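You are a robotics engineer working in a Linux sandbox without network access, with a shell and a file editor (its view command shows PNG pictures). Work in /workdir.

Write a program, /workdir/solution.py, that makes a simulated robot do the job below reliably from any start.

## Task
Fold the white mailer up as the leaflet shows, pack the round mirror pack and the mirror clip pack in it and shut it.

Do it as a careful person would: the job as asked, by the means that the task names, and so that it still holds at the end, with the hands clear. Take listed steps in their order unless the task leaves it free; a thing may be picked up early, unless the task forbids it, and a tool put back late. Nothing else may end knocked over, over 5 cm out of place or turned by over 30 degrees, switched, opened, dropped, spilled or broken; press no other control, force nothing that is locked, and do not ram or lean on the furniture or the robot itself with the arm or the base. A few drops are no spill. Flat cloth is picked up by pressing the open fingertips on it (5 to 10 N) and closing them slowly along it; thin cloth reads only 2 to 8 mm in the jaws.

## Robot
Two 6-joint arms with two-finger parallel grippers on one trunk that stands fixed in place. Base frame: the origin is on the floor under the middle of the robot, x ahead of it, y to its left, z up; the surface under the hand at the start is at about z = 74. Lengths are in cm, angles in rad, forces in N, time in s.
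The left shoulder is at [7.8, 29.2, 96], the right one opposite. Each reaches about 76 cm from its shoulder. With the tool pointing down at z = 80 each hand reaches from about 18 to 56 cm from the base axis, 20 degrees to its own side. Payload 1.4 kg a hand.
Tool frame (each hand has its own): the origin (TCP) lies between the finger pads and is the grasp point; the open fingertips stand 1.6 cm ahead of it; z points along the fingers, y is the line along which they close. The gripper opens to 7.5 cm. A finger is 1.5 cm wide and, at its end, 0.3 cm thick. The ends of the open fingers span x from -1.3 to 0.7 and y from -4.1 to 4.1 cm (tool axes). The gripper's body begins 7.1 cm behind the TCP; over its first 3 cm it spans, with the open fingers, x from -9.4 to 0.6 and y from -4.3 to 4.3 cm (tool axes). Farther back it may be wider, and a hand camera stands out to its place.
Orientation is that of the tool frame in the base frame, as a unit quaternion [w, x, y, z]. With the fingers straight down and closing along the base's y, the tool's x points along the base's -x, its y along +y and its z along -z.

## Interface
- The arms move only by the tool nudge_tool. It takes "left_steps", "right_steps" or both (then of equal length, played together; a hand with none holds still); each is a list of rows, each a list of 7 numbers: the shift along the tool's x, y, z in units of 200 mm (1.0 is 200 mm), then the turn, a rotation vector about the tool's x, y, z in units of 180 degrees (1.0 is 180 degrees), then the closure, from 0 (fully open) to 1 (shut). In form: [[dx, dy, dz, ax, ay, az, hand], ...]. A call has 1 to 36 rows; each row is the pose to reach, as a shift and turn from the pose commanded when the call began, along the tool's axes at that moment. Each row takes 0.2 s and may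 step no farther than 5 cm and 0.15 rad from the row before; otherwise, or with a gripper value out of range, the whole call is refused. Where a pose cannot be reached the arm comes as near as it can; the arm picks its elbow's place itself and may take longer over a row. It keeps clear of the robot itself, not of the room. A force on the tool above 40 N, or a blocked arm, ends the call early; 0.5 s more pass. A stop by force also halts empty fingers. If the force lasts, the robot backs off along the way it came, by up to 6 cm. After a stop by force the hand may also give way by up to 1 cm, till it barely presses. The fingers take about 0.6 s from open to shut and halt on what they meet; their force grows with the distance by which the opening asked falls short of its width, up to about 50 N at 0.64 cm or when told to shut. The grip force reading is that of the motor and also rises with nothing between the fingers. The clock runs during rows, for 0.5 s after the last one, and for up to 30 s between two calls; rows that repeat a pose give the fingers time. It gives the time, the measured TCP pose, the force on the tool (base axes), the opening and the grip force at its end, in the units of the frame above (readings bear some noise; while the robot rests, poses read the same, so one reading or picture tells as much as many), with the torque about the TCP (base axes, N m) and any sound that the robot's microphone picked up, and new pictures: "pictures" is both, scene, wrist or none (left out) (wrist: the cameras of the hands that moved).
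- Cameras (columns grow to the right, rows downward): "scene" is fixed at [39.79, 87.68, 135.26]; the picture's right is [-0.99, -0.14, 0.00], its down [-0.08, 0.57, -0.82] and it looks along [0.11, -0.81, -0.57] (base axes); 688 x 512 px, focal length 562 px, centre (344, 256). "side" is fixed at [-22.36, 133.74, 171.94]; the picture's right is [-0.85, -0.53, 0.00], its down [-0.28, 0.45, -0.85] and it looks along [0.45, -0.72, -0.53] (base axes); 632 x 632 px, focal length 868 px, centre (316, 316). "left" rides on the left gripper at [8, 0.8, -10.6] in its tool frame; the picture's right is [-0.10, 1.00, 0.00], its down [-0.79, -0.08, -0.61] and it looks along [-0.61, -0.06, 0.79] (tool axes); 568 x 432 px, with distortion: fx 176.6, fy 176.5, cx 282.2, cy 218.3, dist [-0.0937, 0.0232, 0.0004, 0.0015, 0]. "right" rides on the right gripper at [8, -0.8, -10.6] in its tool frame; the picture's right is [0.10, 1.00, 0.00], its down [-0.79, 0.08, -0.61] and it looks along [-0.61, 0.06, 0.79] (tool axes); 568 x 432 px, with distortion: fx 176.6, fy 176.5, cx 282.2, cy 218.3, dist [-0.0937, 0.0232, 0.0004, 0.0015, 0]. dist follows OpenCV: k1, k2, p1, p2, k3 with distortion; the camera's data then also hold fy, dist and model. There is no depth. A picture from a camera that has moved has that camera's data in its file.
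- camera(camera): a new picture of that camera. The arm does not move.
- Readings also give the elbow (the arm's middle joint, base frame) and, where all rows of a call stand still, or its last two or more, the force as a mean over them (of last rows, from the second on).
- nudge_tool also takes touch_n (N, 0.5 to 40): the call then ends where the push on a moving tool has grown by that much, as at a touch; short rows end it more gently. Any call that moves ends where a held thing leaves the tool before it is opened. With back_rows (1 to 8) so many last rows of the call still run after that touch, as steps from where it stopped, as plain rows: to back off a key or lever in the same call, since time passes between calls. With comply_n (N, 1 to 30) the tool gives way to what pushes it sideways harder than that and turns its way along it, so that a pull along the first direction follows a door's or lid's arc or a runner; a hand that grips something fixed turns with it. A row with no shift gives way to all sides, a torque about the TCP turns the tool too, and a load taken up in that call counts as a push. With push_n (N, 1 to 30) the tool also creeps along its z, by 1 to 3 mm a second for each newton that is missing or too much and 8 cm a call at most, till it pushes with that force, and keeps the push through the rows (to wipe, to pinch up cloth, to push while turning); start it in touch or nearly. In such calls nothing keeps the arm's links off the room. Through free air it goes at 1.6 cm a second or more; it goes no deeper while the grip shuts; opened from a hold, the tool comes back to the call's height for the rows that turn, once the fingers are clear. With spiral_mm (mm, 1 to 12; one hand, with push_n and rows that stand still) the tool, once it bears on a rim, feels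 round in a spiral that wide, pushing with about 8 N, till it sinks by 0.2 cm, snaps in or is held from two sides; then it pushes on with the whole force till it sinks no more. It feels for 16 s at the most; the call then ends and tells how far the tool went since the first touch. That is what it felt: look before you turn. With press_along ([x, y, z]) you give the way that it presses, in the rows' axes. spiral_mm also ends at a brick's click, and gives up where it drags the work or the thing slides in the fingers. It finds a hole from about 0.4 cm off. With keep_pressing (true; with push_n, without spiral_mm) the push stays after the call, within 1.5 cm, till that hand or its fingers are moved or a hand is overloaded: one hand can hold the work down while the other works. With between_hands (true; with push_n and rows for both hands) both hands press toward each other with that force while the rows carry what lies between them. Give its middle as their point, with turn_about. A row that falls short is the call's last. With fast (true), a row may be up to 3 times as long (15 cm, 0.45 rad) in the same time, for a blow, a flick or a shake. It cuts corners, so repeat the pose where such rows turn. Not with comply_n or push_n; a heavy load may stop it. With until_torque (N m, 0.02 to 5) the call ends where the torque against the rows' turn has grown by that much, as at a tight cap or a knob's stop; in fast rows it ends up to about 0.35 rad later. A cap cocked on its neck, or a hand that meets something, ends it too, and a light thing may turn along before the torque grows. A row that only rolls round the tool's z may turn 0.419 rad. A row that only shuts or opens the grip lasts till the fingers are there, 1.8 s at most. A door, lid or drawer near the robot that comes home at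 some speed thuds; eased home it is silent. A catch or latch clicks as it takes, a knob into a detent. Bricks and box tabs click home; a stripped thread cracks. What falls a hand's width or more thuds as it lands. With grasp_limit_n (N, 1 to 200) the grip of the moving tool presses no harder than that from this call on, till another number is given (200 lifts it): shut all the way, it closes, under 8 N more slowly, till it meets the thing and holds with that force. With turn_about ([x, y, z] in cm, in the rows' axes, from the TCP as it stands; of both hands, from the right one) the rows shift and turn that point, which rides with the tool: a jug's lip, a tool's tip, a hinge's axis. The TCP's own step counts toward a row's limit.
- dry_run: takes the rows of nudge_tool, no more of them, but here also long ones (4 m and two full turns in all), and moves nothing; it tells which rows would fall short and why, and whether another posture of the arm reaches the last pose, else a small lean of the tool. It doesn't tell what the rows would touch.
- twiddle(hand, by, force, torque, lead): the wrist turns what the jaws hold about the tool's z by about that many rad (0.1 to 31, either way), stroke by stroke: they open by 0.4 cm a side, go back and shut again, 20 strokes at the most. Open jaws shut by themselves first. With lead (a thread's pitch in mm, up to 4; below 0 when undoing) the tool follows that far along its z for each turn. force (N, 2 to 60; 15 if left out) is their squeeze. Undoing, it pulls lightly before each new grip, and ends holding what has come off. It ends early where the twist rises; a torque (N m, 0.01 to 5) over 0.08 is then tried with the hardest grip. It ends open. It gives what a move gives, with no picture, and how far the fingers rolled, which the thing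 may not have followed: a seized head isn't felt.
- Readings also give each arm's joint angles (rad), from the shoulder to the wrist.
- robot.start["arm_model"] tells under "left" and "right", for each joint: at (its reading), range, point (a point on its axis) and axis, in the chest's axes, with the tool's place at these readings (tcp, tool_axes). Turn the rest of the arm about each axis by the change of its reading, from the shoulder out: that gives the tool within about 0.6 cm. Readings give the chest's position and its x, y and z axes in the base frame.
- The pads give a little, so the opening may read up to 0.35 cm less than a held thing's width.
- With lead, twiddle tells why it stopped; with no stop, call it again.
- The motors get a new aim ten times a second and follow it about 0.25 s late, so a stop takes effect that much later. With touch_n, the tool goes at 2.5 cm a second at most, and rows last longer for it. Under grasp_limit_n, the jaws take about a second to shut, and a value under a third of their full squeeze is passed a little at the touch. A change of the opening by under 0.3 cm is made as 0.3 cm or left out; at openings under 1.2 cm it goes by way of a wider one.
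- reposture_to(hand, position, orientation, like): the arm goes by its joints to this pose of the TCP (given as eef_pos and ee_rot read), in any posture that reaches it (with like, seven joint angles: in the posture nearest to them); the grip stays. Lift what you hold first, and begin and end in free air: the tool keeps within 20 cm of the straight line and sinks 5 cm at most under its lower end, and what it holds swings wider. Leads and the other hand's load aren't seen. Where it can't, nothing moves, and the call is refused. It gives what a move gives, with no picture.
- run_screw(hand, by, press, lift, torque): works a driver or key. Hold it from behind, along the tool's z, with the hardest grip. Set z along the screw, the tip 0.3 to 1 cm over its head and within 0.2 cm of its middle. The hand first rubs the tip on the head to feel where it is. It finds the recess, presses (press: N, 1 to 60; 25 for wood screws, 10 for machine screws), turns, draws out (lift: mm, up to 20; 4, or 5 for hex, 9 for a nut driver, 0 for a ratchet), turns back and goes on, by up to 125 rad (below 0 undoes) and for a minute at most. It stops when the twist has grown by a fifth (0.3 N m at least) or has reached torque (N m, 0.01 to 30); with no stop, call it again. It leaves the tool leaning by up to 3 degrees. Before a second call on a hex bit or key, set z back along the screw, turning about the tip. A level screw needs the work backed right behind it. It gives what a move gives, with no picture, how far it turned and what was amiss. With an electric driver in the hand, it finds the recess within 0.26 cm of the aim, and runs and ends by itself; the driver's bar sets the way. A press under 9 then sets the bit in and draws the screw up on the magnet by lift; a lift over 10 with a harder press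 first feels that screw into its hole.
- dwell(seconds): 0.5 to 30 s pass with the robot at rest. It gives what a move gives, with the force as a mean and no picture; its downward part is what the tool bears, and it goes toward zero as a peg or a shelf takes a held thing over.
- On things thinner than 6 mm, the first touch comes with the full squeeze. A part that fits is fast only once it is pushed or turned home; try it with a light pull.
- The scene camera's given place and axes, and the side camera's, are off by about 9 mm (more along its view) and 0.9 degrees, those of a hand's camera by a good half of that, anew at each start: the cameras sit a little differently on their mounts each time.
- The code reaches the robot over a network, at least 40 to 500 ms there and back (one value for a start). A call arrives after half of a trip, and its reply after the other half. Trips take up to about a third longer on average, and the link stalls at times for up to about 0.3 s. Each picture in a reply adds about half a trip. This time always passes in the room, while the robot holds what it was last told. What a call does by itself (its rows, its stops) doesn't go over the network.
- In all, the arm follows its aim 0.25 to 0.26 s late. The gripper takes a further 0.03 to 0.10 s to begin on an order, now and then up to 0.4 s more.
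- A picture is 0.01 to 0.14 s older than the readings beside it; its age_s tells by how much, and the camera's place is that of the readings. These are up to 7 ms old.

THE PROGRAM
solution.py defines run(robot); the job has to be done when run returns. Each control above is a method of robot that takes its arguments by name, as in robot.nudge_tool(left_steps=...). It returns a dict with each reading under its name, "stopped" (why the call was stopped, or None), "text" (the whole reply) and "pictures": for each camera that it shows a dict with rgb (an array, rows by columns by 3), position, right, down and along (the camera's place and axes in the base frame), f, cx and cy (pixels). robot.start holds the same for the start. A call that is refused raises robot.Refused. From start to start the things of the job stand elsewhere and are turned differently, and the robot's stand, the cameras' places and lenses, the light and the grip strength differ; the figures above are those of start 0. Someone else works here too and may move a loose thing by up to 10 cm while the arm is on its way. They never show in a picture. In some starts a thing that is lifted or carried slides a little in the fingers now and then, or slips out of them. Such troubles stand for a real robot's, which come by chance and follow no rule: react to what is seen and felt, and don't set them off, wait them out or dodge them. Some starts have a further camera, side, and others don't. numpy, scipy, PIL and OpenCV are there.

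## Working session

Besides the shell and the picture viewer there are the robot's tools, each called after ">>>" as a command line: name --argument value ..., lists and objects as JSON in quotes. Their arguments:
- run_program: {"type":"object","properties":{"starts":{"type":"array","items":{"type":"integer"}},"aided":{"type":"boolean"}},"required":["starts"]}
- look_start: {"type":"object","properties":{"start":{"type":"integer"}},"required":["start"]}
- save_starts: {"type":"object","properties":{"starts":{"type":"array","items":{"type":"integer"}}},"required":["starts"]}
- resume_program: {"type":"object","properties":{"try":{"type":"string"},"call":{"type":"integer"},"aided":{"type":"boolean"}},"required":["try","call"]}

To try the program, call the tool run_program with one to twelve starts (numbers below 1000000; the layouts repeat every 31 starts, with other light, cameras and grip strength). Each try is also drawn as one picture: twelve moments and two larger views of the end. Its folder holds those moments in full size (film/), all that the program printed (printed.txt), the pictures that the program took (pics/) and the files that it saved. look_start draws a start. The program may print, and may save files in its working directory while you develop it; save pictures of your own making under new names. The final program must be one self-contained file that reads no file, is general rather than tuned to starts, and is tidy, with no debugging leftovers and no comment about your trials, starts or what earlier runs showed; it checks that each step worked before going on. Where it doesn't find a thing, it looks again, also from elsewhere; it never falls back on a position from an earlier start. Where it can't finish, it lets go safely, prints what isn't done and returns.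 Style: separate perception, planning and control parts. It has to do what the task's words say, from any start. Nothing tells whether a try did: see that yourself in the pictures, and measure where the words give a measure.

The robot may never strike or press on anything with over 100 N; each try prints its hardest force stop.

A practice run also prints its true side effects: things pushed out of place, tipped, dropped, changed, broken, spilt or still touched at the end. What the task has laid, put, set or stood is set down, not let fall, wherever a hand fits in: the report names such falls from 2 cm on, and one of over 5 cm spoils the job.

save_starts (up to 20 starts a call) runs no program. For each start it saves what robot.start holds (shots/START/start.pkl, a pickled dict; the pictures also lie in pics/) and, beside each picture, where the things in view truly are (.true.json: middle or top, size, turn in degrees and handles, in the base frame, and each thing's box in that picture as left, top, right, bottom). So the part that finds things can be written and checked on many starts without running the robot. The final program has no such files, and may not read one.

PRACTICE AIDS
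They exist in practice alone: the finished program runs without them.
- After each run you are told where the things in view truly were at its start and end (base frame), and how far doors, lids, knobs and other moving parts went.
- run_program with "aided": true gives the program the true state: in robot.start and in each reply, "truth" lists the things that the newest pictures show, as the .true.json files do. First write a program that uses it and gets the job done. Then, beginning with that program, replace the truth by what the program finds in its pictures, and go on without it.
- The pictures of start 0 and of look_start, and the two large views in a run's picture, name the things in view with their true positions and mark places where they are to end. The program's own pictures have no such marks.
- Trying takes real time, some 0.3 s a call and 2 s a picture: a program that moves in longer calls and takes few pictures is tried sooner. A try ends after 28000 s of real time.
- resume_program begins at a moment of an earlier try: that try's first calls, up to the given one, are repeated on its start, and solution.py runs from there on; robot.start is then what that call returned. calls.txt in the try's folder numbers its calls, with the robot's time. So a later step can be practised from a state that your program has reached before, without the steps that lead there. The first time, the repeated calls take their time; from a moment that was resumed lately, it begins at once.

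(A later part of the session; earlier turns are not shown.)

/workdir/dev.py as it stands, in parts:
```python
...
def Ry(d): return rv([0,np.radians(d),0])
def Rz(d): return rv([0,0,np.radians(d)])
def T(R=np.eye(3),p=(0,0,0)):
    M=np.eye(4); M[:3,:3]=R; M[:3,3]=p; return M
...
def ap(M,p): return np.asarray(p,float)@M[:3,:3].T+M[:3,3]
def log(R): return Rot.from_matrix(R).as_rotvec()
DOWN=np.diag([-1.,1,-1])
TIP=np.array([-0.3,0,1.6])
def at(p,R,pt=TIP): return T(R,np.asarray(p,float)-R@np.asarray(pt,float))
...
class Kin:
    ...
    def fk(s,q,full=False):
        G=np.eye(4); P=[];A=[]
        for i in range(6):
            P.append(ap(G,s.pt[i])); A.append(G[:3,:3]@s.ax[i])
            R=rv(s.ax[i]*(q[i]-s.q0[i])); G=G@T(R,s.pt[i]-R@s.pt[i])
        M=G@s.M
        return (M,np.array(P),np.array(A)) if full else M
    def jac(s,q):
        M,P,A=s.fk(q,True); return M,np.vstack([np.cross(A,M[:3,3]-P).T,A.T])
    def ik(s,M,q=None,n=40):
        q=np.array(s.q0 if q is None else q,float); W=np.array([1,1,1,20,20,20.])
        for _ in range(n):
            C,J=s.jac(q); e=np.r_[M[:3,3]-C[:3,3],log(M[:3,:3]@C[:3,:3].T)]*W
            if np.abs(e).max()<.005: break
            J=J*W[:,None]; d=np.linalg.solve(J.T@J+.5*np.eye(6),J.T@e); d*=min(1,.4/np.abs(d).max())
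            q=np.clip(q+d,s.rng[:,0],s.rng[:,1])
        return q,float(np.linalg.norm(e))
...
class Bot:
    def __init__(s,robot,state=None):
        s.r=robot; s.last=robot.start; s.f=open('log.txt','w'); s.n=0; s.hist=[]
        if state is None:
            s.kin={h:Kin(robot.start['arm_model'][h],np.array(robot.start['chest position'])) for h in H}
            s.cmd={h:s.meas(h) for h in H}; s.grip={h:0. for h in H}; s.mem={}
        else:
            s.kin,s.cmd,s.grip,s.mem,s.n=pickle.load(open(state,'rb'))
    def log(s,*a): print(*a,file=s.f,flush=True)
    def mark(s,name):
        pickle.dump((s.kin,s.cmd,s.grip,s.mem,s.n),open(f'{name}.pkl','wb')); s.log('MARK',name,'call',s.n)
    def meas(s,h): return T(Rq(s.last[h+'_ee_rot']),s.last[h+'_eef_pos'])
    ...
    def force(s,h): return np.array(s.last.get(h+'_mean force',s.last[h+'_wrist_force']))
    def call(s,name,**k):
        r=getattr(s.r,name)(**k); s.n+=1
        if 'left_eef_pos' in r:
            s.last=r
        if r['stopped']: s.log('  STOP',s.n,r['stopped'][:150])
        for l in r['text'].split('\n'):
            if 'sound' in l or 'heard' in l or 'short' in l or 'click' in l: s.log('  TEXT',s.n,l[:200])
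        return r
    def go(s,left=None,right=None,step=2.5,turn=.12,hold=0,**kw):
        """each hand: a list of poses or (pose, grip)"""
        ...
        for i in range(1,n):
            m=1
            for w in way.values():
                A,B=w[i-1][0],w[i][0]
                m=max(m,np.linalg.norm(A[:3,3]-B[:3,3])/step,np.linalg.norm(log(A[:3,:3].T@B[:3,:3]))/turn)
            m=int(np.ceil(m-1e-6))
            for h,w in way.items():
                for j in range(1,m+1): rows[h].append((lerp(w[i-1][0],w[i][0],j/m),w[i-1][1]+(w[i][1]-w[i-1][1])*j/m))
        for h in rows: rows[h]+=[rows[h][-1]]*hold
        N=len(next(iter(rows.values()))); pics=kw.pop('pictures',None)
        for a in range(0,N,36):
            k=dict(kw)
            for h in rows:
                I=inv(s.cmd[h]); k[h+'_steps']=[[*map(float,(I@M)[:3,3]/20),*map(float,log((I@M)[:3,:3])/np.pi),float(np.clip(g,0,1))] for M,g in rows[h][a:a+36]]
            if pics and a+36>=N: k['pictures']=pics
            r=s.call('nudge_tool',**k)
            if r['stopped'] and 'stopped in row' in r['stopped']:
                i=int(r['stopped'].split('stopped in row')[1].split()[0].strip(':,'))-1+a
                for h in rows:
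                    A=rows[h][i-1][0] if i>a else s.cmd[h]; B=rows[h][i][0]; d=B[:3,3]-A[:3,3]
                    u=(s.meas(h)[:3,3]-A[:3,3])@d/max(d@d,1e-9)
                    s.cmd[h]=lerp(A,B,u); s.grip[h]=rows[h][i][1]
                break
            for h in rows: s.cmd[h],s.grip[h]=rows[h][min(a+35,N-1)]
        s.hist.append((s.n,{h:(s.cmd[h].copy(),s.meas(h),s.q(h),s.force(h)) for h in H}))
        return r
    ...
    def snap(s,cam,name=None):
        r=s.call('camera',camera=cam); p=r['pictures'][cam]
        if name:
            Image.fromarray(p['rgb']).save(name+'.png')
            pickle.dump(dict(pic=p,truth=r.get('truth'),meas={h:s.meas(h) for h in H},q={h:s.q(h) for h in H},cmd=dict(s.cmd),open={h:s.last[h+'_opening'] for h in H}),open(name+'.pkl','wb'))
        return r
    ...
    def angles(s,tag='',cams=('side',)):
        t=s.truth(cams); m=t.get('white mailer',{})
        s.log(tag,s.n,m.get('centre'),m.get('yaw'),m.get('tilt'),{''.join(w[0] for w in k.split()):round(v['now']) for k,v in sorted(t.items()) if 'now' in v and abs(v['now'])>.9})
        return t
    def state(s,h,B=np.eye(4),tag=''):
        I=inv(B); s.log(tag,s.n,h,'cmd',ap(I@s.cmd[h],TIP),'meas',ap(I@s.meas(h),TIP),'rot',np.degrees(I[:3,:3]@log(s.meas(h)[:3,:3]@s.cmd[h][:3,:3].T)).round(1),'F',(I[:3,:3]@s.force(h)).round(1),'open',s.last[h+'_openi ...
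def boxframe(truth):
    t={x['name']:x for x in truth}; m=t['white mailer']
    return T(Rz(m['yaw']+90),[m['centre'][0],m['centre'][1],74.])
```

```bash
cd /workdir; cat > mont.py <<'EOF'
import sys,glob
from PIL import Image, ImageDraw
def mont(files,out,cols=4,w=400,crop=None):
    ims=[]
    for f in files:
        im=Image.open(f).convert('RGB')
        if crop: im=im.crop(crop)
        im=im.resize((w,int(w*im.height/im.width)),Image.LANCZOS); ImageDraw.Draw(im).text((3,3),f.split('/')[-1][:-4],fill=(255,255,0)); ims.append(im)
    h=max(i.height for i in ims); W=Image.new('RGB',(w*min(cols,len(ims)),h*((len(ims)+cols-1)//cols)))
    for k,im in enumerate(ims): W.paste(im,((k%cols)*w,(k//cols)*h))
    W.save(out)
if __name__=='__main__':
    a=sys.argv[1:]; cols=int(a[0]); w=int(a[1]); crop=None; a=a[2:]
    if ',' in a[0]: crop=tuple(map(int,a[0].split(','))); a=a[1:]
    mont(a,'/workdir/v/m.png',cols,w,crop)
EOF
cd runs/004_start15; cat log.txt; python3 ../../mont.py 3 480 200,120,560,440 g[0-4].png; cp ../../v/m.png ../../v/a.png; python3 ../../mont.py 3 568 b{0,1,2,3,4,5,6,9}.png gl1.png
```

```text
 18 left cmd [38.  7. 90.] meas [37.73  7.18 90.4 ] rot [-0.5 -0.5 -0.9] F [-6.8  5.  -2.5] open 7.5
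  TEXT 20 left hand out of reach, approached as far as the arm can: row 2 (row 2: joint 4 at its end (1 is at the shoulder); short by 1.0 cm and 0.052 rad)
 20 left cmd [44.  7. 88.] meas [40.56  7.05 89.02] rot [  0.4 -17.9   0.6] F [-9.2  4.3 -3.2] open 7.5
  TEXT 22 left hand out of reach, approached as far as the arm can: row 1 (row 1: joint 4 at its end (1 is at the shoulder); short by 1.9 cm and 0.0 rad)
 22 left cmd [50.  9. 90.] meas [40.24  7.18 89.61] rot [  0.2 -17.    0.3] F [-9.7  4.3 -3. ] open 7.5
  TEXT 24 left hand out of reach, approached as far as the arm can: row 1 (row 1: joint 4 at its end (1 is at the shoulder); short by 1.4 cm and 0.017 rad)
 24 left cmd [55. 10. 90.] meas [41.09  7.4  90.  ] rot [ -0.5 -13.2   0.4] F [-9.4  4.  -1.6] open 7.5
 26 left cmd [38. 19. 85.] meas [25.41 16.88 80.51] rot [  0.9 -11.6   0.2] F [ 3.9 -3.2 -1.2] open 7.5
 28 left cmd [38. 19. 85.] meas [25.83 16.16 81.18] rot [ -1.8 -12.9   1.6] F [-1.1  1.9  2.6] open 7.5
 30 left cmd [38.  7. 80.] meas [27.37  4.45 76.99] rot [ -0.4 -13.4  -0. ] F [ 1.4 -0.6  2.2] open 7.5
  TEXT 32 left hand out of reach, approached as far as the arm can: row 9 (row 9: the arm would meet the robot's body; short by 0.1 cm and 0.087 rad)
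 32 left cmd [38.  7. 80.] meas [26.65  4.93 75.72] rot [  1.6 -12.1  -6.4] F [ 3.1 -3.4 -0.7] open 7.5
  TEXT 34 left hand out of reach, approached as far as the arm can: row 1 (row 1: the arm would meet the robot's body; short by 2.7 cm and 0.0 rad)
 34 left cmd [28.  7. 80.] meas [26.67  4.86 75.74] rot [  1.5 -12.1  -5.7] F [ 2.8 -2.5 -1.3] open 7.5
  TEXT 36 left hand out of reach, approached as far as the arm can: row 1 (row 1: the arm would meet the robot's body; short by 0.1 cm and 0.105 rad)
 36 left cmd [28.  7. 80.] meas [26.67  4.86 75.74] rot [ 2.9 17.9 -5.2] F [ 2.3 -3.  -1.2] open 7.5
  TEXT 39 right hand out of reach, approached as far as the arm can: row 13 (row 13: joint 4 at its end (1 is at the shoulder); short by 1.3 cm and 0.0 rad)
 39 right cmd [38.  7. 90.] meas [37.56  3.65 90.74] rot [ 1.3 -1.1  0.5] F [-6.8 -6.8 -2.7] open 7.5
  TEXT 41 right hand out of reach, approached as far as the arm can: row 1 (row 1: joint 4 at its end (1 is at the shoulder); short by 1.7 cm and 0.105 rad)
 41 right cmd [44.  7. 88.] meas [37.6   3.69 90.88] rot [  1.4 -26.3  -0.1] F [-7.5 -7.9 -3.4] open 7.5
  TEXT 43 right hand out of reach, approached as far as the arm can: row 1 (row 1: joint 4 at its end (1 is at the shoulder); short by 2.1 cm and 0.0 rad)
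 43 right cmd [50.  9. 90.] meas [37.76  3.72 90.91] rot [  1.6 -26.4  -0.2] F [0.5 1.9 1.5] open 7.5
  TEXT 45 right hand out of reach, approached as far as the arm can: row 1 (row 1: joint 4 at its end (1 is at the shoulder); short by 2.2 cm and 0.035 rad)
 45 right cmd [55. 10. 90.] meas [37.86  3.74 91.01] rot [  1.7 -21.7  -0.2] F [-6.7 -5.3 -2.6] open 7.5
 47 right cmd [38. -5. 85.] meas [ 23.39 -11.79  79.08] rot [ -0.9 -20.   -0. ] F [ 3.1  2.6 -0.9] open 7.5
 49 right cmd [38. -5. 85.] meas [ 23.25 -11.33  79.47] rot [  1.8 -20.6  -1.6] F [-2.4 -3.9  0.2] open 7.5
  TEXT 51 right hand out of reach, approached as far as the arm can: row 5 (row 5: the arm would meet the robot's body; short by 1.2 cm and 0.052 rad)
 51 right cmd [38.  7. 80.] meas [24.61 -1.01 75.9 ] rot [ -1.7 -18.2  -0.5] F [-0.5 -4.1  1.1] open 7.5
  TEXT 53 right hand out of reach, approached as far as the arm can: row 1 (row 1: the arm would meet the robot's body; short by 0.1 cm and 0.122 rad)
 53 right cmd [38.  7. 80.] meas [24.79 -0.72 75.87] rot [-10.8 -16.3  58.9] F [-1.2 -3.1  1.7] open 7.5
  TEXT 55 right hand out of reach, approached as far as the arm can: row 1 (row 1: the arm would meet the robot's body; short by 2.5 cm and 0.0 rad)
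 55 right cmd [28.  7. 80.] meas [24.79 -0.72 75.87] rot [-10.8 -16.3  58.9] F [-2.  -2.9  1.4] open 7.5
  TEXT 57 right hand out of reach, approached as far as the arm can: row 1 (row 1: the arm would meet the robot's body; short by 0.2 cm and 0.105 rad)
 57 right cmd [28.  7. 80.] meas [24.79 -0.7  75.87] rot [-25.5  11.   54. ] F [-0.7 -3.2  1.9] open 7.5
  TEXT 59 right hand out of reach, approached as far as the arm can: row 5 (row 5: joint 4 at its end (1 is at the shoulder); short by 1.1 cm and 0.052 rad)
```

View /workdir/v/a.png

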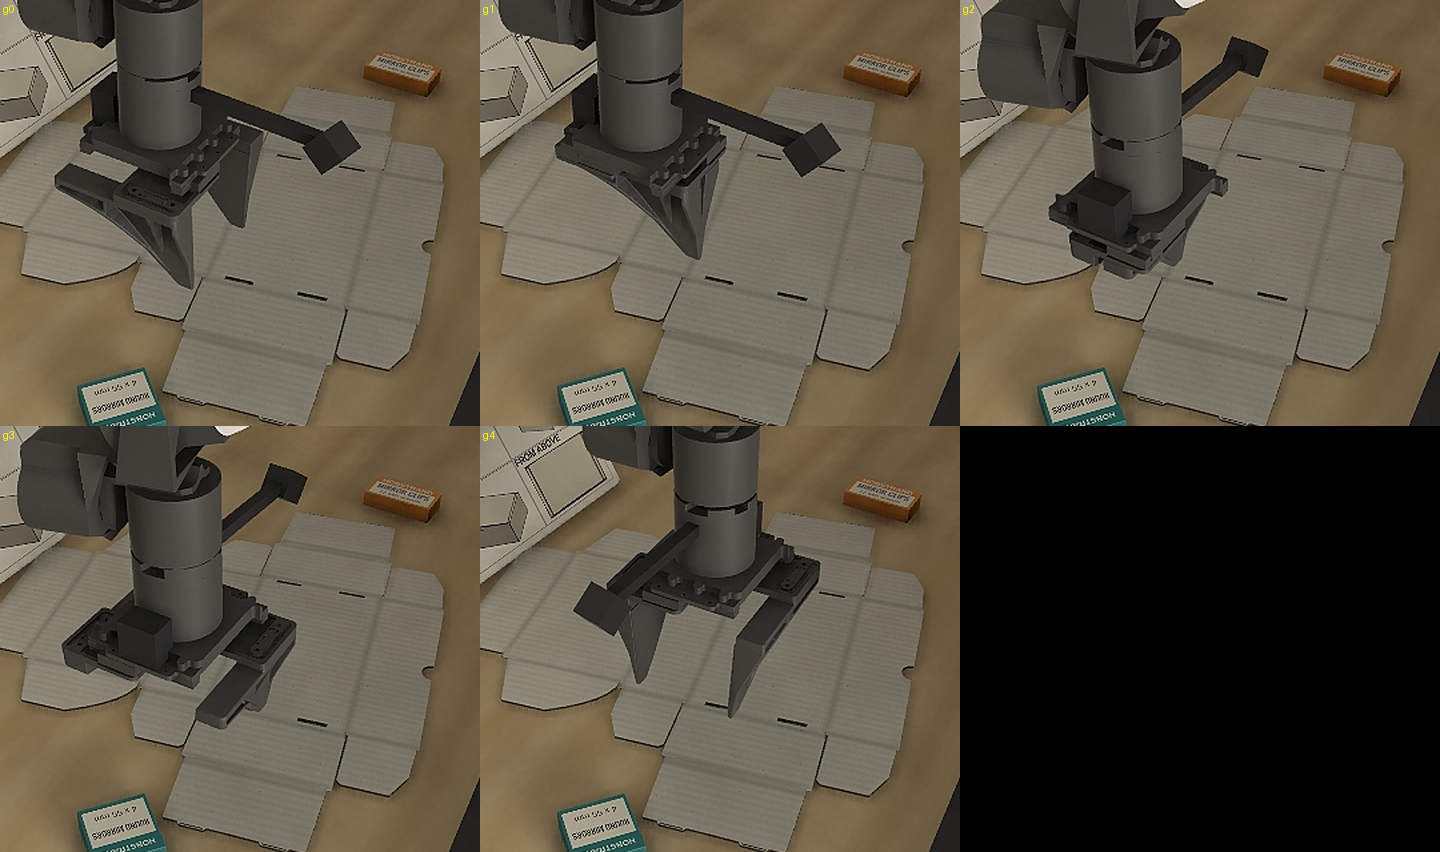

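View /workdir/v/m.png

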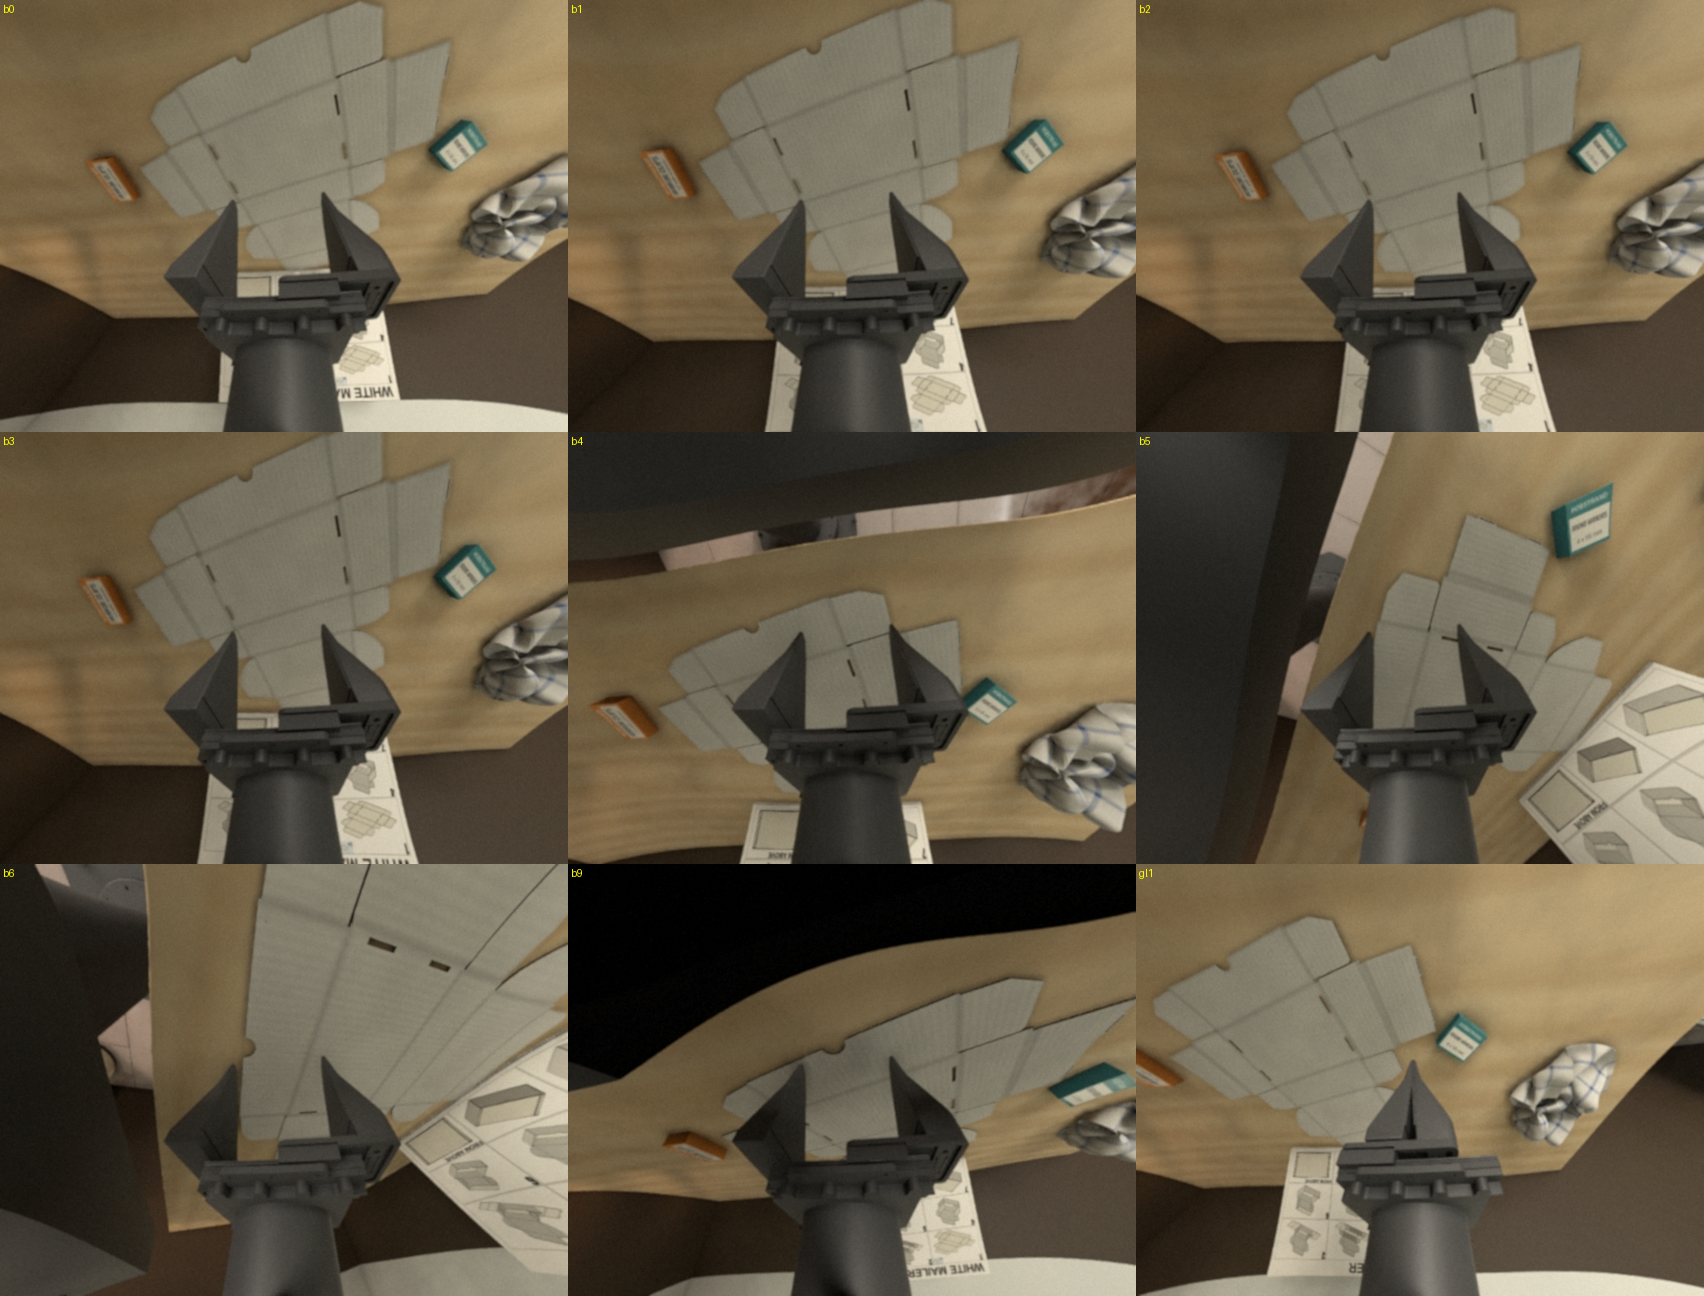

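```bash
cd /workdir; python3 - <<'EOF'
import re
s=open('dev.py').read()
s=s.replace("""        for h in rows: rows[h]+=[rows[h][-1]]*hold
""","""        for h in rows:
            q=s.q(h)
            for M,g in rows[h]:
                q,e=s.kin[h].ik(M,q)
                if e>.1: s.log('UNREACHABLE',h,ap(M,TIP),q,e); raise RuntimeError('unreachable')
        for h in rows: rows[h]+=[rows[h][-1]]*hold
""")
s+='''
def ori(yaw=0,az=0,tilt=0):
    """tool turned by yaw about the vertical, then the fingers swung by tilt toward the azimuth az"""
    return Rz(az)@Ry(-tilt)@Rz(-az)@Rz(yaw)@DOWN
'''
open('dev.py','w').write(s)
EOF
cat > solution.py <<'EOF'
import sys; sys.path.insert(0,'/workdir')
from dev import *
def run(robot):
    b=Bot(robot); B=boxframe(robot.start['truth']); b.mem['B']=B
    P=lambda p,R: B@at(p,R)
    Rr=ori(40,60,20)
    Rl=ori(-90,-90,10)
    b.go(right=(P([-9,-2,8],Rr),1),left=(P([-9.5,19,8],Rl),1))
    b.go(right=P([-9,-2,1],Rr),left=P([-9.5,19,1],Rl),hold=1)
    for z in (0,-1,-2,-3):
        b.go(right=P([-9,-2,z],Rr),left=P([-9.5,19,max(z,-1)],Rl),hold=2); b.state('right',B); b.state('left',B)
    b.snap('scene','s0'); b.snap('left','l0'); b.mark('m0')
    k=1
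    for y,z in [(18,-.7),(16.5,-.7),(15,-.7),(14,-.7),(13.5,.5),(13,1.5),(12.5,2.5),(11.5,3),(10.5,3),(13,3),(16,3),(10,3),(9,3),(8,3),(13,3),(16,3),(7,3),(6,3),(16,3)]:
        b.go(left=P([-9.5,y,z],Rl),step=.7,hold=2); b.state('left',B); b.angles(cams=('left',)); 
        if k in (4,6,9,11,14,16,18,19): b.snap('scene',f's{k}')
        k+=1
    b.call('dwell',seconds=10); b.angles(cams=('left',))
EOF
```

```text
(no output)
```

>>> run_program --starts '[15]' --aided true

```text
start 15: the program ran to its end; ended at 57 s after 56 calls; force stops 0; side effects: mailer front is still touched; picture: runs/005_start15/film.png
truly, at the start (base frame, cm): white mailer middle [38.0, 7.3, 74.1], turned -79.0 degrees; round mirror pack middle [40.7, 36.6, 75.0], turned 49.0 degrees; white mailer inside top [38.4, 7.4, 74.3], turned -79.0 degrees; mirror clip pack middle [38.1, -23.8, 75.0], turned 177.0 degrees; white mailer left outer wall middle [35.3, 21.2, 74.1], turned to 0.0 degrees (shut 90.0, open 0.0); white mailer left wall top middle [34.6, 24.8, 74.1], turned to 0.0 degrees (shut 90.0, open 0.0); white mailer left inner wall middle [33.8, 28.4, 74.1], turned to 0.0 degrees (shut 90.0, open 0.0); white mailer left front ear middle [25.7, 18.6, 74.1], turned to -0.0 degrees (shut 90.0, open 0.0); white mailer right front ear middle [31.0, -7.9, 74.1], turned to -0.0 degrees (shut 90.0, open 0.0); white mailer left back ear middle [45.1, 22.4, 74.1], turned to 0.0 degrees (shut 90.0, open 0.0); white mailer front wall middle [28.2, 5.3, 74.1], turned to 0.0 degrees (shut 90.0, open 0.0); white mailer right outer wall middle [40.8, -6.6, 74.1], turned to 0.0 degrees (shut 90.0, open 0.0); white mailer right wall top middle [41.5, -10.3, 74.1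], turned to 0.0 degrees (shut 90.0, open 0.0); white mailer back wall middle [47.9, 9.2, 74.1], turned to -0.0 degrees (shut 90.0, open 0.0); white mailer right inner wall middle [42.2, -13.8, 74.1], turned to 0.0 degrees (shut 90.0, open 0.0); white mailer left lid wing middle [55.2, 23.2, 74.1], turned to 0.0 degrees (shut 90.0, open 0.0)
truly, at the end (base frame, cm): white mailer middle [38.1, 7.4, 74.1], turned -79.0 degrees; round mirror pack middle [40.7, 36.6, 75.0], turned 49.0 degrees; white mailer inside top [38.5, 7.4, 74.3], turned -79.0 degrees; mirror clip pack middle [38.1, -23.8, 75.0], turned 177.0 degrees; white mailer front wall middle [28.3, 5.4, 74.1], turned to 0.0 degrees (shut 90.0, open 0.0); white mailer left front ear middle [25.8, 18.7, 74.2], turned to 0.8 degrees (shut 90.0, open 0.0); white mailer left inner wall middle [33.9, 28.5, 74.2], turned to -0.0 degrees (shut 90.0, open 0.0); white mailer right front ear middle [31.0, -7.8, 74.1], turned to 0.0 degrees (shut 90.0, open 0.0); white mailer left wall top middle [34.6, 24.9, 74.2], turned to -0.0 degrees (shut 90.0, open 0.0); white mailer left outer wall middle [35.3, 21.3, 74.2], turned to 0.0 degrees (shut 90.0, open 0.0); white mailer right outer wall middle [40.8, -6.6, 74.2], turned to 0.0 degrees (shut 90.0, open 0.0); white mailer right wall top middle [41.6, -10.2, 74.2], turned to -0.0 degrees (shut 90.0, open 0.0); white mailer back wall middle [47.9, 9.3, 74.2], turned to -0.0 degrees (shut 90.0, open 0.0); white mailer right inner wall middle [42.3, -13.7, 74.2], turned to -0.0 degrees (shut 90.0, open 0.0); white mailer left back ear middle [45.1, 22.5, 74.2], turned to -0.0 degrees (shut 90.0, open 0.0); white mailer right back ear middle [50.4, -3.9, 74.2], turned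 to -0.0 degrees (shut 90.0, open 0.0)
truly, parts that move: white mailer left outer wall turns from 90 (shut) to 0 (open) degrees: 0 at the start, 0 to 0 on the way, 0 at the end; white mailer left wall top turns from 90 (shut) to 0 (open) degrees: 0 at the start, 0 to 0 on the way, -0 at the end; white mailer left inner wall turns from 90 (shut) to 0 (open) degrees: 0 at the start, 0 to 0 on the way, -0 at the end; white mailer left front ear turns from 90 (shut) to 0 (open) degrees: -0 at the start, -0 to 0.8 on the way, 0.8 at the end; white mailer right front ear turns from 90 (shut) to 0 (open) degrees: -0 at the start, -0 to -0 on the way, 0 at the end; white mailer left back ear turns from 90 (shut) to 0 (open) degrees: 0 at the start, 0 to 0 on the way, -0 at the end; white mailer front wall turns from 90 (shut) to 0 (open) degrees: 0 at the start, 0 to 0 on the way, 0 at the end; white mailer right outer wall turns from 90 (shut) to 0 (open) degrees: 0 at the start, 0 to 0 on the way, 0 at the end
```

```bash
cd /workdir/runs/005_start15; grep -v '{}' log.txt | head -24; python3 ../../mont.py 3 480 s0.png l0.png s4.png
```

```text
 3 right cmd [-9. -2.  0.] meas [-8.58 -1.96  0.98] rot [-0.1 -0.6 -0.7] F [0.2 0.3 2.7] open 0.0
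 3 left cmd [-9.5 19.  -0. ] meas [-9.15 18.94  0.33] rot [ 0.2 -0.6  0.6] F [ 0.4 -0.1  2.6] open 0.0
 4 right cmd [-9. -2. -1.] meas [-8.55 -1.94  0.88] rot [-0.1 -0.6 -0.7] F [-0.7 -0.8  8. ] open 0.0
 4 left cmd [-9.5 19.  -1. ] meas [-9.09 18.97  0.08] rot [ 0.2 -0.7  0.7] F [-3.1  1.2 19.6] open 0.0
 5 right cmd [-9. -2. -2.] meas [-8.55 -1.96  0.78] rot [-0.1 -0.6 -0.7] F [-3.  -2.9 14.6] open 0.0
 5 left cmd [-9.5 19.  -1. ] meas [-9.08 18.97  0.08] rot [ 0.2 -0.7  0.7] F [-3.8  0.8 21. ] open 0.0
 6 right cmd [-9. -2. -3.] meas [-8.59 -1.92  0.71] rot [-0.1 -0.6 -0.7] F [-5.1 -5.2 20.9] open 0.0
 6 left cmd [-9.5 19.  -1. ] meas [-9.07 18.97  0.08] rot [ 0.2 -0.7  0.7] F [-3.3  1.2 20.9] open 0.0
MARK m0 call 8
 9 left cmd [-9.5 18.  -0.7] meas [-9.15 18.85  0.06] rot [ 1.9 -1.   0.2] F [-3.   4.1 16.3] open 0.0
 11 left cmd [-9.5 16.5 -0.7] meas [-9.18 18.72 -0.03] rot [ 5.4 -1.4  0.3] F [-1.3  6.7 15.4] open 0.0
 13 left cmd [-9.5 15.  -0.7] meas [-9.21 18.63 -0.09] rot [ 8.4 -2.   0.5] F [-0.1  9.  13.4] open 0.0
 15 left cmd [-9.5 14.  -0.7] meas [-9.23 18.57 -0.07] rot [10.1 -2.2  0.8] F [ 0.6 11.6 12.4] open 0.0
 18 left cmd [-9.5 13.5  0.5] meas [-9.9  16.72  0.02] rot [ 7.  -0.2  0.1] F [ 1.   5.3 -0.6] open 0.0
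 20 left cmd [-9.5 13.   1.5] meas [-9.81 13.66  1.06] rot [ 1.6  0.6 -0.4] F [ 0.4  1.5 -3.2] open 0.0
 23 left cmd [-9.5 12.5  2.5] meas [-9.78 13.2   1.92] rot [ 1.3  0.4 -0.3] F [ 0.5  1.2 -3.4] open 0.0
 25 left cmd [-9.5 11.5  3. ] meas [-9.92 12.29  2.37] rot [ 1.3  0.5 -0.3] F [ 0.3  0.9 -3.3] open 0.0
  TEXT 27 left hand out of reach, approached as far as the arm can: row 2 (row 2: the arm would meet the other arm; short by 0.7 cm and 0.0 rad)
 27 left cmd [-9.5 10.5  3. ] meas [-9.84 11.88  2.53] rot [ 0.9  0.4 -0.4] F [-0.2  2.3 -0.8] open 0.0
 30 left cmd [-9.5 13.   3. ] meas [-9.38 13.56  2.8 ] rot [ 0.7 -0.2  0.2] F [ 2.3 -3.7 -1.8] open 0.0
 32 left cmd [-9.5 16.   3. ] meas [-9.22 16.43  2.87] rot [ 0.6 -0.3  0.2] F [ 2.4 -3.2 -1.7] open 0.0
  TEXT 35 left hand out of reach, approached as far as the arm can: row 9 (row 9: the arm would meet the other arm; short by 0.5 cm and 0.0 rad)
 35 left cmd [-9.5 10.   3. ] meas [-9.65 11.36  3.01] rot [-0.5 -0.1 -0.6] F [-2.3  4.1  1.1] open 0.0
  TEXT 37 left hand out of reach, approached as far as the arm can: row 1 (row 1: the arm would meet the other arm; short by 0.5 cm and 0.0 rad)
```

View /workdir/v/m.png

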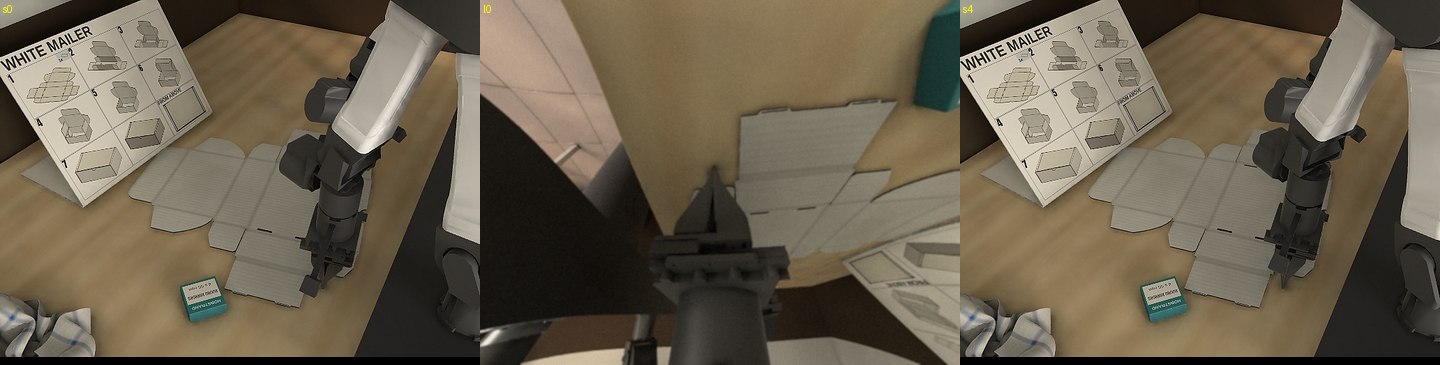

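```bash
cd /workdir; python3 - <<'EOF'
s=open('dev.py').read()
s=s.replace("s.hist.append((s.n,{h:(s.cmd[h].copy(),s.meas(h),s.q(h),s.force(h)) for h in H}))","s.hist.append((s.n,{h:(s.cmd[h].copy(),s.meas(h),s.q(h),s.force(h),np.array(s.last[h+'_ft_torque'])) for h in H}))")
s=s.replace("""            if pics and a+36>=N""","""            if s.dry:
                d=s.call('dry_run',**{x:k[x] for x in k if x.endswith('_steps')})
                if 'fall short' in d['text']: raise RuntimeError('short')
            if pics and a+36>=N""")
s=s.replace("s.n=0; s.hist=[]","s.n=0; s.hist=[]; s.dry=False")
open('dev.py','w').write(s)
EOF
cat > solution.py <<'EOF'
import sys; sys.path.insert(0,'/workdir')
from dev import *
def run(robot):
    b=Bot(robot); B=boxframe(robot.start['truth']); b.mem['B']=B; b.dry=True
    rng=np.random.default_rng(1); k=0
    for h,sg in (('left',1),('right',-1)):
        o='right' if h=='left' else 'left'
        b.go(**{o:at([30,-sg*38,92],DOWN)})
        n=0
        while n<24:
            M=B@at([rng.uniform(-8,10),sg*rng.uniform(-4,16),rng.uniform(5,14)],ori(rng.uniform(-90,90),rng.uniform(-90,90)-sg*30,rng.uniform(0,35)))
            try: b.go(**{h:M},hold=2)
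            except RuntimeError: continue
            n+=1; b.snap(h,f'b{k}'); k+=1
            if n%4==0:
                for j in range(4):
                    try: b.go(**{h:T(p=rng.normal(size=3)*.6)@b.cmd[h]},hold=2)
                    except RuntimeError: pass
        b.go(**{h:at([30,sg*20,88],DOWN)})
    pickle.dump((b.hist,b.kin),open('hist.pkl','wb'))
EOF
```

```text
(no output)
```

>>> run_program --starts '[25,22]' --aided true

```text
start 25: the program ran to its end; ended at 290 s after 245 calls; force stops 0; side effects: none; picture: runs/006_start25/film.png
truly, at the start (base frame, cm): white mailer middle [32.0, 9.0, 74.1], turned -85.0 degrees; round mirror pack middle [39.7, 43.2, 75.0], turned 153.0 degrees; white mailer inside top [32.4, 9.0, 74.3], turned -85.0 degrees; mirror clip pack middle [39.3, -32.6, 75.0], turned 46.0 degrees; white mailer left outer wall middle [30.8, 23.1, 74.1], turned to 0.0 degrees (shut 90.0, open 0.0); white mailer left back ear middle [40.7, 23.3, 74.1], turned to 0.0 degrees (shut 90.0, open 0.0); white mailer left wall top middle [30.5, 26.8, 74.1], turned to 0.0 degrees (shut 90.0, open 0.0); white mailer left inner wall middle [30.2, 30.4, 74.1], turned to 0.0 degrees (shut 90.0, open 0.0); white mailer left front ear middle [21.0, 21.6, 74.1], turned to -0.0 degrees (shut 90.0, open 0.0); white mailer back wall middle [42.0, 9.8, 74.1], turned to -0.0 degrees (shut 90.0, open 0.0); white mailer left lid wing middle [50.9, 22.8, 74.1], turned to 0.0 degrees (shut 90.0, open 0.0); white mailer front wall middle [22.0, 8.2, 74.1], turned to 0.0 degrees (shut 90.0, open 0.0); white mailer lid middle [51.8, 10.7, 74.1], turned to 0.0 degrees (shut 90.0, open 0.0); white mailer right back ear middle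 [42.9, -3.6, 74.1], turned to 0.0 degrees (shut 90.0, open 0.0); white mailer right outer wall middle [33.2, -5.2, 74.1], turned to 0.0 degrees (shut 90.0, open 0.0); white mailer tuck flap middle [61.2, 11.4, 74.1], turned to -0.0 degrees (shut 90.0, open 0.0)
truly, at the end (base frame, cm): white mailer middle [32.0, 9.0, 74.1], turned -85.0 degrees; round mirror pack middle [39.7, 43.2, 75.0], turned 153.0 degrees; white mailer inside top [32.4, 9.0, 74.3], turned -85.0 degrees; mirror clip pack middle [39.3, -32.6, 75.0], turned 46.0 degrees; white mailer right inner wall middle [33.8, -12.4, 74.1], turned to 0.0 degrees (shut 90.0, open 0.0); white mailer right wall top middle [33.5, -8.8, 74.1], turned to 0.0 degrees (shut 90.0, open 0.0); white mailer left inner wall middle [30.2, 30.4, 74.1], turned to 0.0 degrees (shut 90.0, open 0.0); white mailer right outer wall middle [33.2, -5.2, 74.1], turned to 0.0 degrees (shut 90.0, open 0.0); white mailer right front ear middle [23.3, -5.3, 74.1], turned to -0.0 degrees (shut 90.0, open 0.0); white mailer left wall top middle [30.5, 26.8, 74.1], turned to 0.0 degrees (shut 90.0, open 0.0); white mailer left outer wall middle [30.8, 23.1, 74.1], turned to 0.0 degrees (shut 90.0, open 0.0); white mailer right back ear middle [42.9, -3.6, 74.1], turned to 0.0 degrees (shut 90.0, open 0.0); white mailer left back ear middle [40.7, 23.3, 74.1], turned to 0.0 degrees (shut 90.0, open 0.0); white mailer left front ear middle [21.0, 21.6, 74.1], turned to -0.0 degrees (shut 90.0, open 0.0); white mailer left lid wing middle [50.9, 22.8, 74.1], turned to 0.0 degrees (shut 90.0, open 0.0); white mailer front wall middle [22.0, 8.2, 74.1], turned to 0.0 degrees (shut 90.0, open 0.0)
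truly, parts that move: white mailer left outer wall turns from 90 (shut) to 0 (open) degrees: 0 at the start, 0 to 0 on the way, 0 at the end; white mailer left back ear turns from 90 (shut) to 0 (open) degrees: 0 at the start, 0 to 0 on the way, 0 at the end; white mailer left wall top turns from 90 (shut) to 0 (open) degrees: 0 at the start, 0 to 0 on the way, 0 at the end; white mailer left inner wall turns from 90 (shut) to 0 (open) degrees: 0 at the start, 0 to 0 on the way, 0 at the end; white mailer left front ear turns from 90 (shut) to 0 (open) degrees: -0 at the start, -0 to -0 on the way, -0 at the end; white mailer back wall turns from 90 (shut) to 0 (open) degrees: -0 at the start, -0 to -0 on the way, -0 at the end; white mailer left lid wing turns from 90 (shut) to 0 (open) degrees: 0 at the start, 0 to 0 on the way, 0 at the end; white mailer front wall turns from 90 (shut) to 0 (open) degrees: 0 at the start, 0 to 0 on the way, 0 at the end

start 22: the program ran to its end; ended at 276 s after 248 calls; force stops 0; side effects: none; picture: runs/006_start22/film.png
truly, at the start (base frame, cm): white mailer middle [36.6, 13.0, 74.1], turned -94.0 degrees; round mirror pack middle [38.8, 43.8, 75.0], turned 37.0 degrees; white mailer inside top [37.0, 13.0, 74.3], turned -94.0 degrees; mirror clip pack middle [37.9, -20.8, 75.0], turned -90.0 degrees; white mailer right front ear middle [25.8, 0.3, 74.1], turned to -0.0 degrees (shut 90.0, open 0.0); white mailer right outer wall middle [35.6, -1.1, 74.1], turned to 0.0 degrees (shut 90.0, open 0.0); white mailer right wall top middle [35.4, -4.8, 74.1], turned to 0.0 degrees (shut 90.0, open 0.0); white mailer right inner wall middle [35.1, -8.4, 74.1], turned to 0.0 degrees (shut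 90.0, open 0.0); white mailer front wall middle [26.7, 13.7, 74.1], turned to 0.0 degrees (shut 90.0, open 0.0); white mailer left front ear middle [27.7, 27.2, 74.1], turned to -0.0 degrees (shut 90.0, open 0.0); white mailer right back ear middle [45.5, -1.1, 74.1], turned to 0.0 degrees (shut 90.0, open 0.0); white mailer left outer wall middle [37.6, 27.2, 74.1], turned to 0.0 degrees (shut 90.0, open 0.0); white mailer left wall top middle [37.9, 30.9, 74.1], turned to 0.0 degrees (shut 90.0, open 0.0); white mailer left inner wall middle [38.2, 34.5, 74.1], turned to 0.0 degrees (shut 90.0, open 0.0); white mailer left back ear middle [47.4, 25.8, 74.1], turned to 0.0 degrees (shut 90.0, open 0.0); white mailer back wall middle [46.6, 12.3, 74.1], turned to -0.0 degrees (shut 90.0, open 0.0)
truly, at the end (base frame, cm): white mailer middle [36.6, 13.0, 74.1], turned -94.0 degrees; round mirror pack middle [38.8, 43.8, 75.0], turned 37.0 degrees; white mailer inside top [37.0, 13.0, 74.3], turned -94.0 degrees; mirror clip pack middle [37.9, -20.8, 75.0], turned -90.0 degrees; white mailer right inner wall middle [35.1, -8.4, 74.1], turned to 0.0 degrees (shut 90.0, open 0.0); white mailer left inner wall middle [38.2, 34.5, 74.1], turned to 0.0 degrees (shut 90.0, open 0.0); white mailer right wall top middle [35.4, -4.8, 74.1], turned to 0.0 degrees (shut 90.0, open 0.0); white mailer left wall top middle [37.9, 30.9, 74.1], turned to 0.0 degrees (shut 90.0, open 0.0); white mailer left front ear middle [27.7, 27.2, 74.1], turned to -0.0 degrees (shut 90.0, open 0.0); white mailer left outer wall middle [37.6, 27.2, 74.1], turned to 0.0 degrees (shut 90.0, open 0.0); white mailer right outer wall middle [35.6, -1.1, 74.1], turned to 0.0 degrees (shut 90.0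, open 0.0); white mailer right front ear middle [25.8, 0.3, 74.1], turned to -0.0 degrees (shut 90.0, open 0.0); white mailer right back ear middle [45.5, -1.1, 74.1], turned to 0.0 degrees (shut 90.0, open 0.0); white mailer left back ear middle [47.4, 25.8, 74.1], turned to 0.0 degrees (shut 90.0, open 0.0); white mailer front wall middle [26.7, 13.7, 74.1], turned to 0.0 degrees (shut 90.0, open 0.0); white mailer right lid wing middle [55.7, -0.6, 74.1], turned to 0.0 degrees (shut 90.0, open 0.0)
truly, parts that move: white mailer right front ear turns from 90 (shut) to 0 (open) degrees: -0 at the start, -0 to -0 on the way, -0 at the end; white mailer right outer wall turns from 90 (shut) to 0 (open) degrees: 0 at the start, 0 to 0 on the way, 0 at the end; white mailer right wall top turns from 90 (shut) to 0 (open) degrees: 0 at the start, 0 to 0 on the way, 0 at the end; white mailer right inner wall turns from 90 (shut) to 0 (open) degrees: 0 at the start, 0 to 0 on the way, 0 at the end; white mailer front wall turns from 90 (shut) to 0 (open) degrees: 0 at the start, 0 to 0 on the way, 0 at the end; white mailer left front ear turns from 90 (shut) to 0 (open) degrees: -0 at the start, -0 to -0 on the way, -0 at the end; white mailer right back ear turns from 90 (shut) to 0 (open) degrees: 0 at the start, 0 to 0 on the way, 0 at the end; white mailer left outer wall turns from 90 (shut) to 0 (open) degrees: 0 at the start, 0 to 0 on the way, 0 at the end
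```

```bash
cd /workdir; cat > ident.py <<'EOF'
from dev import *
import sys
np.set_printoptions(precision=3)
for run in sys.argv[1:]:
  hist,kin=pickle.load(open(f'runs/{run}/hist.pkl','rb'))
  for h in H:
    K=kin[h]; rows=[]; pq=None; pc=None
    fe=[]
    for n,d in hist:
        cmd,meas,q,F,Tq=d[h]
        qm,_=K.ik(meas,q); qc,_=K.ik(cmd,q)
        fe.append(np.r_[K.fk(q)[:3,3]-meas[:3,3],qm-q])
        M,J=K.jac(qm); tau=J[:3].T@F/100+J[3:].T@Tq
        if pc is not None and np.abs(qc-pc).max()>1e-3: rows.append((qc-qm,tau,qc-pq,qm-pq,qm))
        pq=qm; pc=qc
    E,TAU,DC,DM,Q=[np.array([r[i] for r in rows]) for i in range(5)]
    print(run,h,len(E),'fk err',np.std(fe,0))
    for j in range(6):
        m=np.abs(DM[:,j])>.05; s=np.sign(DM[:,j])
        a=np.linalg.lstsq(np.c_[s,np.ones(len(s))][m],E[m,j],rcond=None)[0]; res=E[m,j]-a[0]*s[m]-a[1]
        k=np.polyfit(E[:,j],TAU[:,j],1); r2=TAU[:,j]-np.polyval(k,E[:,j])
        sm=(np.abs(DM[:,j])<.05)&(np.abs(DM[:,j])>.002)
        print(j,'lag %.4f bias %.4f res %.4f max %.4f | kp %.1f off %.2f res %.2f | small'%(a[0],a[1],res.std(),np.abs(E[:,j]).max(),k[0],k[1],r2.std()),(E[sm,j]*s[sm])[:8])
EOF
python3 ident.py 006_start25 006_start22; grep -c "meet" runs/006_start25/log.txt; grep -o "(row [0-9]*: [a-z ']*" runs/006_start2*/log.txt | sed 's/.*: //' | sort | uniq -c
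```

```text
006_start25 left 49 fk err [0.024 0.019 0.022 0.001 0.001 0.001 0.001 0.001 0.001]
0 lag 0.0060 bias 0.0009 res 0.0034 max 0.0138 | kp -23.9 off 0.03 res 0.25 | small [ 0.008  0.005  0.009  0.008  0.005  0.003  0.008 -0.001]
1 lag 0.0148 bias 0.0012 res 0.0088 max 0.0284 | kp 19.7 off -0.04 res 0.34 | small [0.006 0.011 0.011 0.014 0.01  0.01  0.013 0.02 ]
2 lag 0.0126 bias 0.0001 res 0.0089 max 0.0299 | kp -87.7 off 0.17 res 0.58 | small [0.016 0.018 0.019 0.019 0.016 0.013 0.013 0.013]
3 lag 0.0117 bias -0.0024 res 0.0092 max 0.0309 | kp 25.2 off 0.36 res 0.83 | small [0.015 0.007 0.015 0.021 0.018 0.012 0.009 0.013]
4 lag 0.0100 bias 0.0027 res 0.0079 max 0.0198 | kp 5.7 off -0.05 res 0.14 | small [0.015 0.016 0.007 0.011 0.009 0.01  0.018 0.009]
5 lag 0.0140 bias -0.0018 res 0.0074 max 0.0358 | kp -2.5 off -0.01 res 0.10 | small [ 0.011  0.008  0.012  0.005  0.011 -0.006  0.009  0.012]
006_start25 right 48 fk err [0.023 0.024 0.028 0.001 0.001 0.002 0.001 0.001 0.001]
0 lag 0.0069 bias -0.0002 res 0.0024 max 0.0127 | kp -25.3 off -0.01 res 0.40 | small [0.008 0.001 0.005 0.005 0.005 0.001 0.001 0.008]
1 lag 0.0174 bias -0.0005 res 0.0151 max 0.0367 | kp 28.5 off 0.32 res 0.63 | small [ 0.035  0.025  0.029  0.027  0.009  0.037 -0.008  0.018]
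2 lag 0.0137 bias 0.0002 res 0.0139 max 0.0418 | kp -90.6 off 0.34 res 1.13 | small [ 0.015  0.025  0.019  0.011  0.003  0.021 -0.003 -0.01 ]
3 lag 0.0069 bias 0.0014 res 0.0141 max 0.0275 | kp 68.5 off 0.24 res 1.27 | small [0.022 0.011 0.007 0.002 0.016 0.015 0.02  0.019]
4 lag 0.0122 bias -0.0009 res 0.0067 max 0.0232 | kp -1.1 off 0.01 res 0.11 | small [0.015 0.004 0.012 0.01  0.014 0.012 0.011 0.005]
5 lag 0.0147 bias -0.0010 res 0.0046 max 0.0310 | kp -8.3 off -0.07 res 0.18 | small [ 0.011  0.009  0.008  0.011 -0.003  0.009  0.015  0.006]
006_start22 left 50 fk err [0.024 0.022 0.02  0.001 0.001 0.001 0.001 0.001 0.001]
0 lag 0.0052 bias 0.0009 res 0.0018 max 0.0101 | kp -26.4 off 0.02 res 0.27 | small [-0.005  0.     0.005  0.006  0.004  0.005  0.008  0.007]
1 lag 0.0152 bias -0.0012 res 0.0111 max 0.0260 | kp 19.6 off 0.10 res 0.36 | small [0.025 0.01  0.01  0.013 0.015 0.022 0.01  0.014]
2 lag 0.0147 bias -0.0019 res 0.0108 max 0.0261 | kp -83.7 off 0.16 res 0.48 | small [0.017 0.018 0.019 0.018 0.022 0.019 0.016 0.015]
3 lag 0.0136 bias -0.0004 res 0.0070 max 0.0365 | kp 36.6 off 0.49 res 0.81 | small [ 0.017 -0.015  0.022  0.004  0.016  0.012  0.011  0.01 ]
4 lag 0.0152 bias 0.0009 res 0.0025 max 0.0212 | kp 1.9 off -0.03 res 0.10 | small [ 0.016  0.014 -0.014  0.004  0.014  0.011  0.01   0.011]
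5 lag 0.0153 bias -0.0019 res 0.0066 max 0.0374 | kp -2.8 off -0.02 res 0.11 | small [ 0.011  0.01  -0.007  0.009  0.009  0.01   0.011  0.008]
006_start22 right 49 fk err [0.026 0.025 0.024 0.001 0.002 0.004 0.002 0.001 0.001]
0 lag 0.0070 bias 0.0010 res 0.0014 max 0.0102 | kp -20.4 off 0.07 res 0.41 | small [ 0.009  0.001  0.004  0.006 -0.002  0.008  0.007  0.004]
1 lag 0.0233 bias -0.0034 res 0.0136 max 0.0422 | kp 24.3 off 0.39 res 0.59 | small [ 0.031  0.028  0.028 -0.005  0.025  0.032  0.022  0.027]
2 lag 0.0113 bias -0.0025 res 0.0162 max 0.0455 | kp -75.4 off -0.25 res 1.28 | small [0.011 0.011 0.009 0.01  0.011 0.015 0.036 0.021]
3 lag 0.0127 bias -0.0008 res 0.0105 max 0.0346 | kp 63.5 off -0.02 res 1.23 | small [0.006 0.008 0.008 0.016 0.008 0.02  0.022 0.014]
4 lag 0.0117 bias 0.0005 res 0.0054 max 0.0206 | kp -6.0 off 0.00 res 0.14 | small [ 0.005  0.004  0.01   0.013  0.009  0.014  0.011 -0.014]
5 lag 0.0133 bias -0.0009 res 0.0062 max 0.0407 | kp -3.0 off -0.00 res 0.25 | small [0.01  0.008 0.009 0.011 0.01  0.005 0.011 0.013]
1
      1 the arm would meet the robot's body
```

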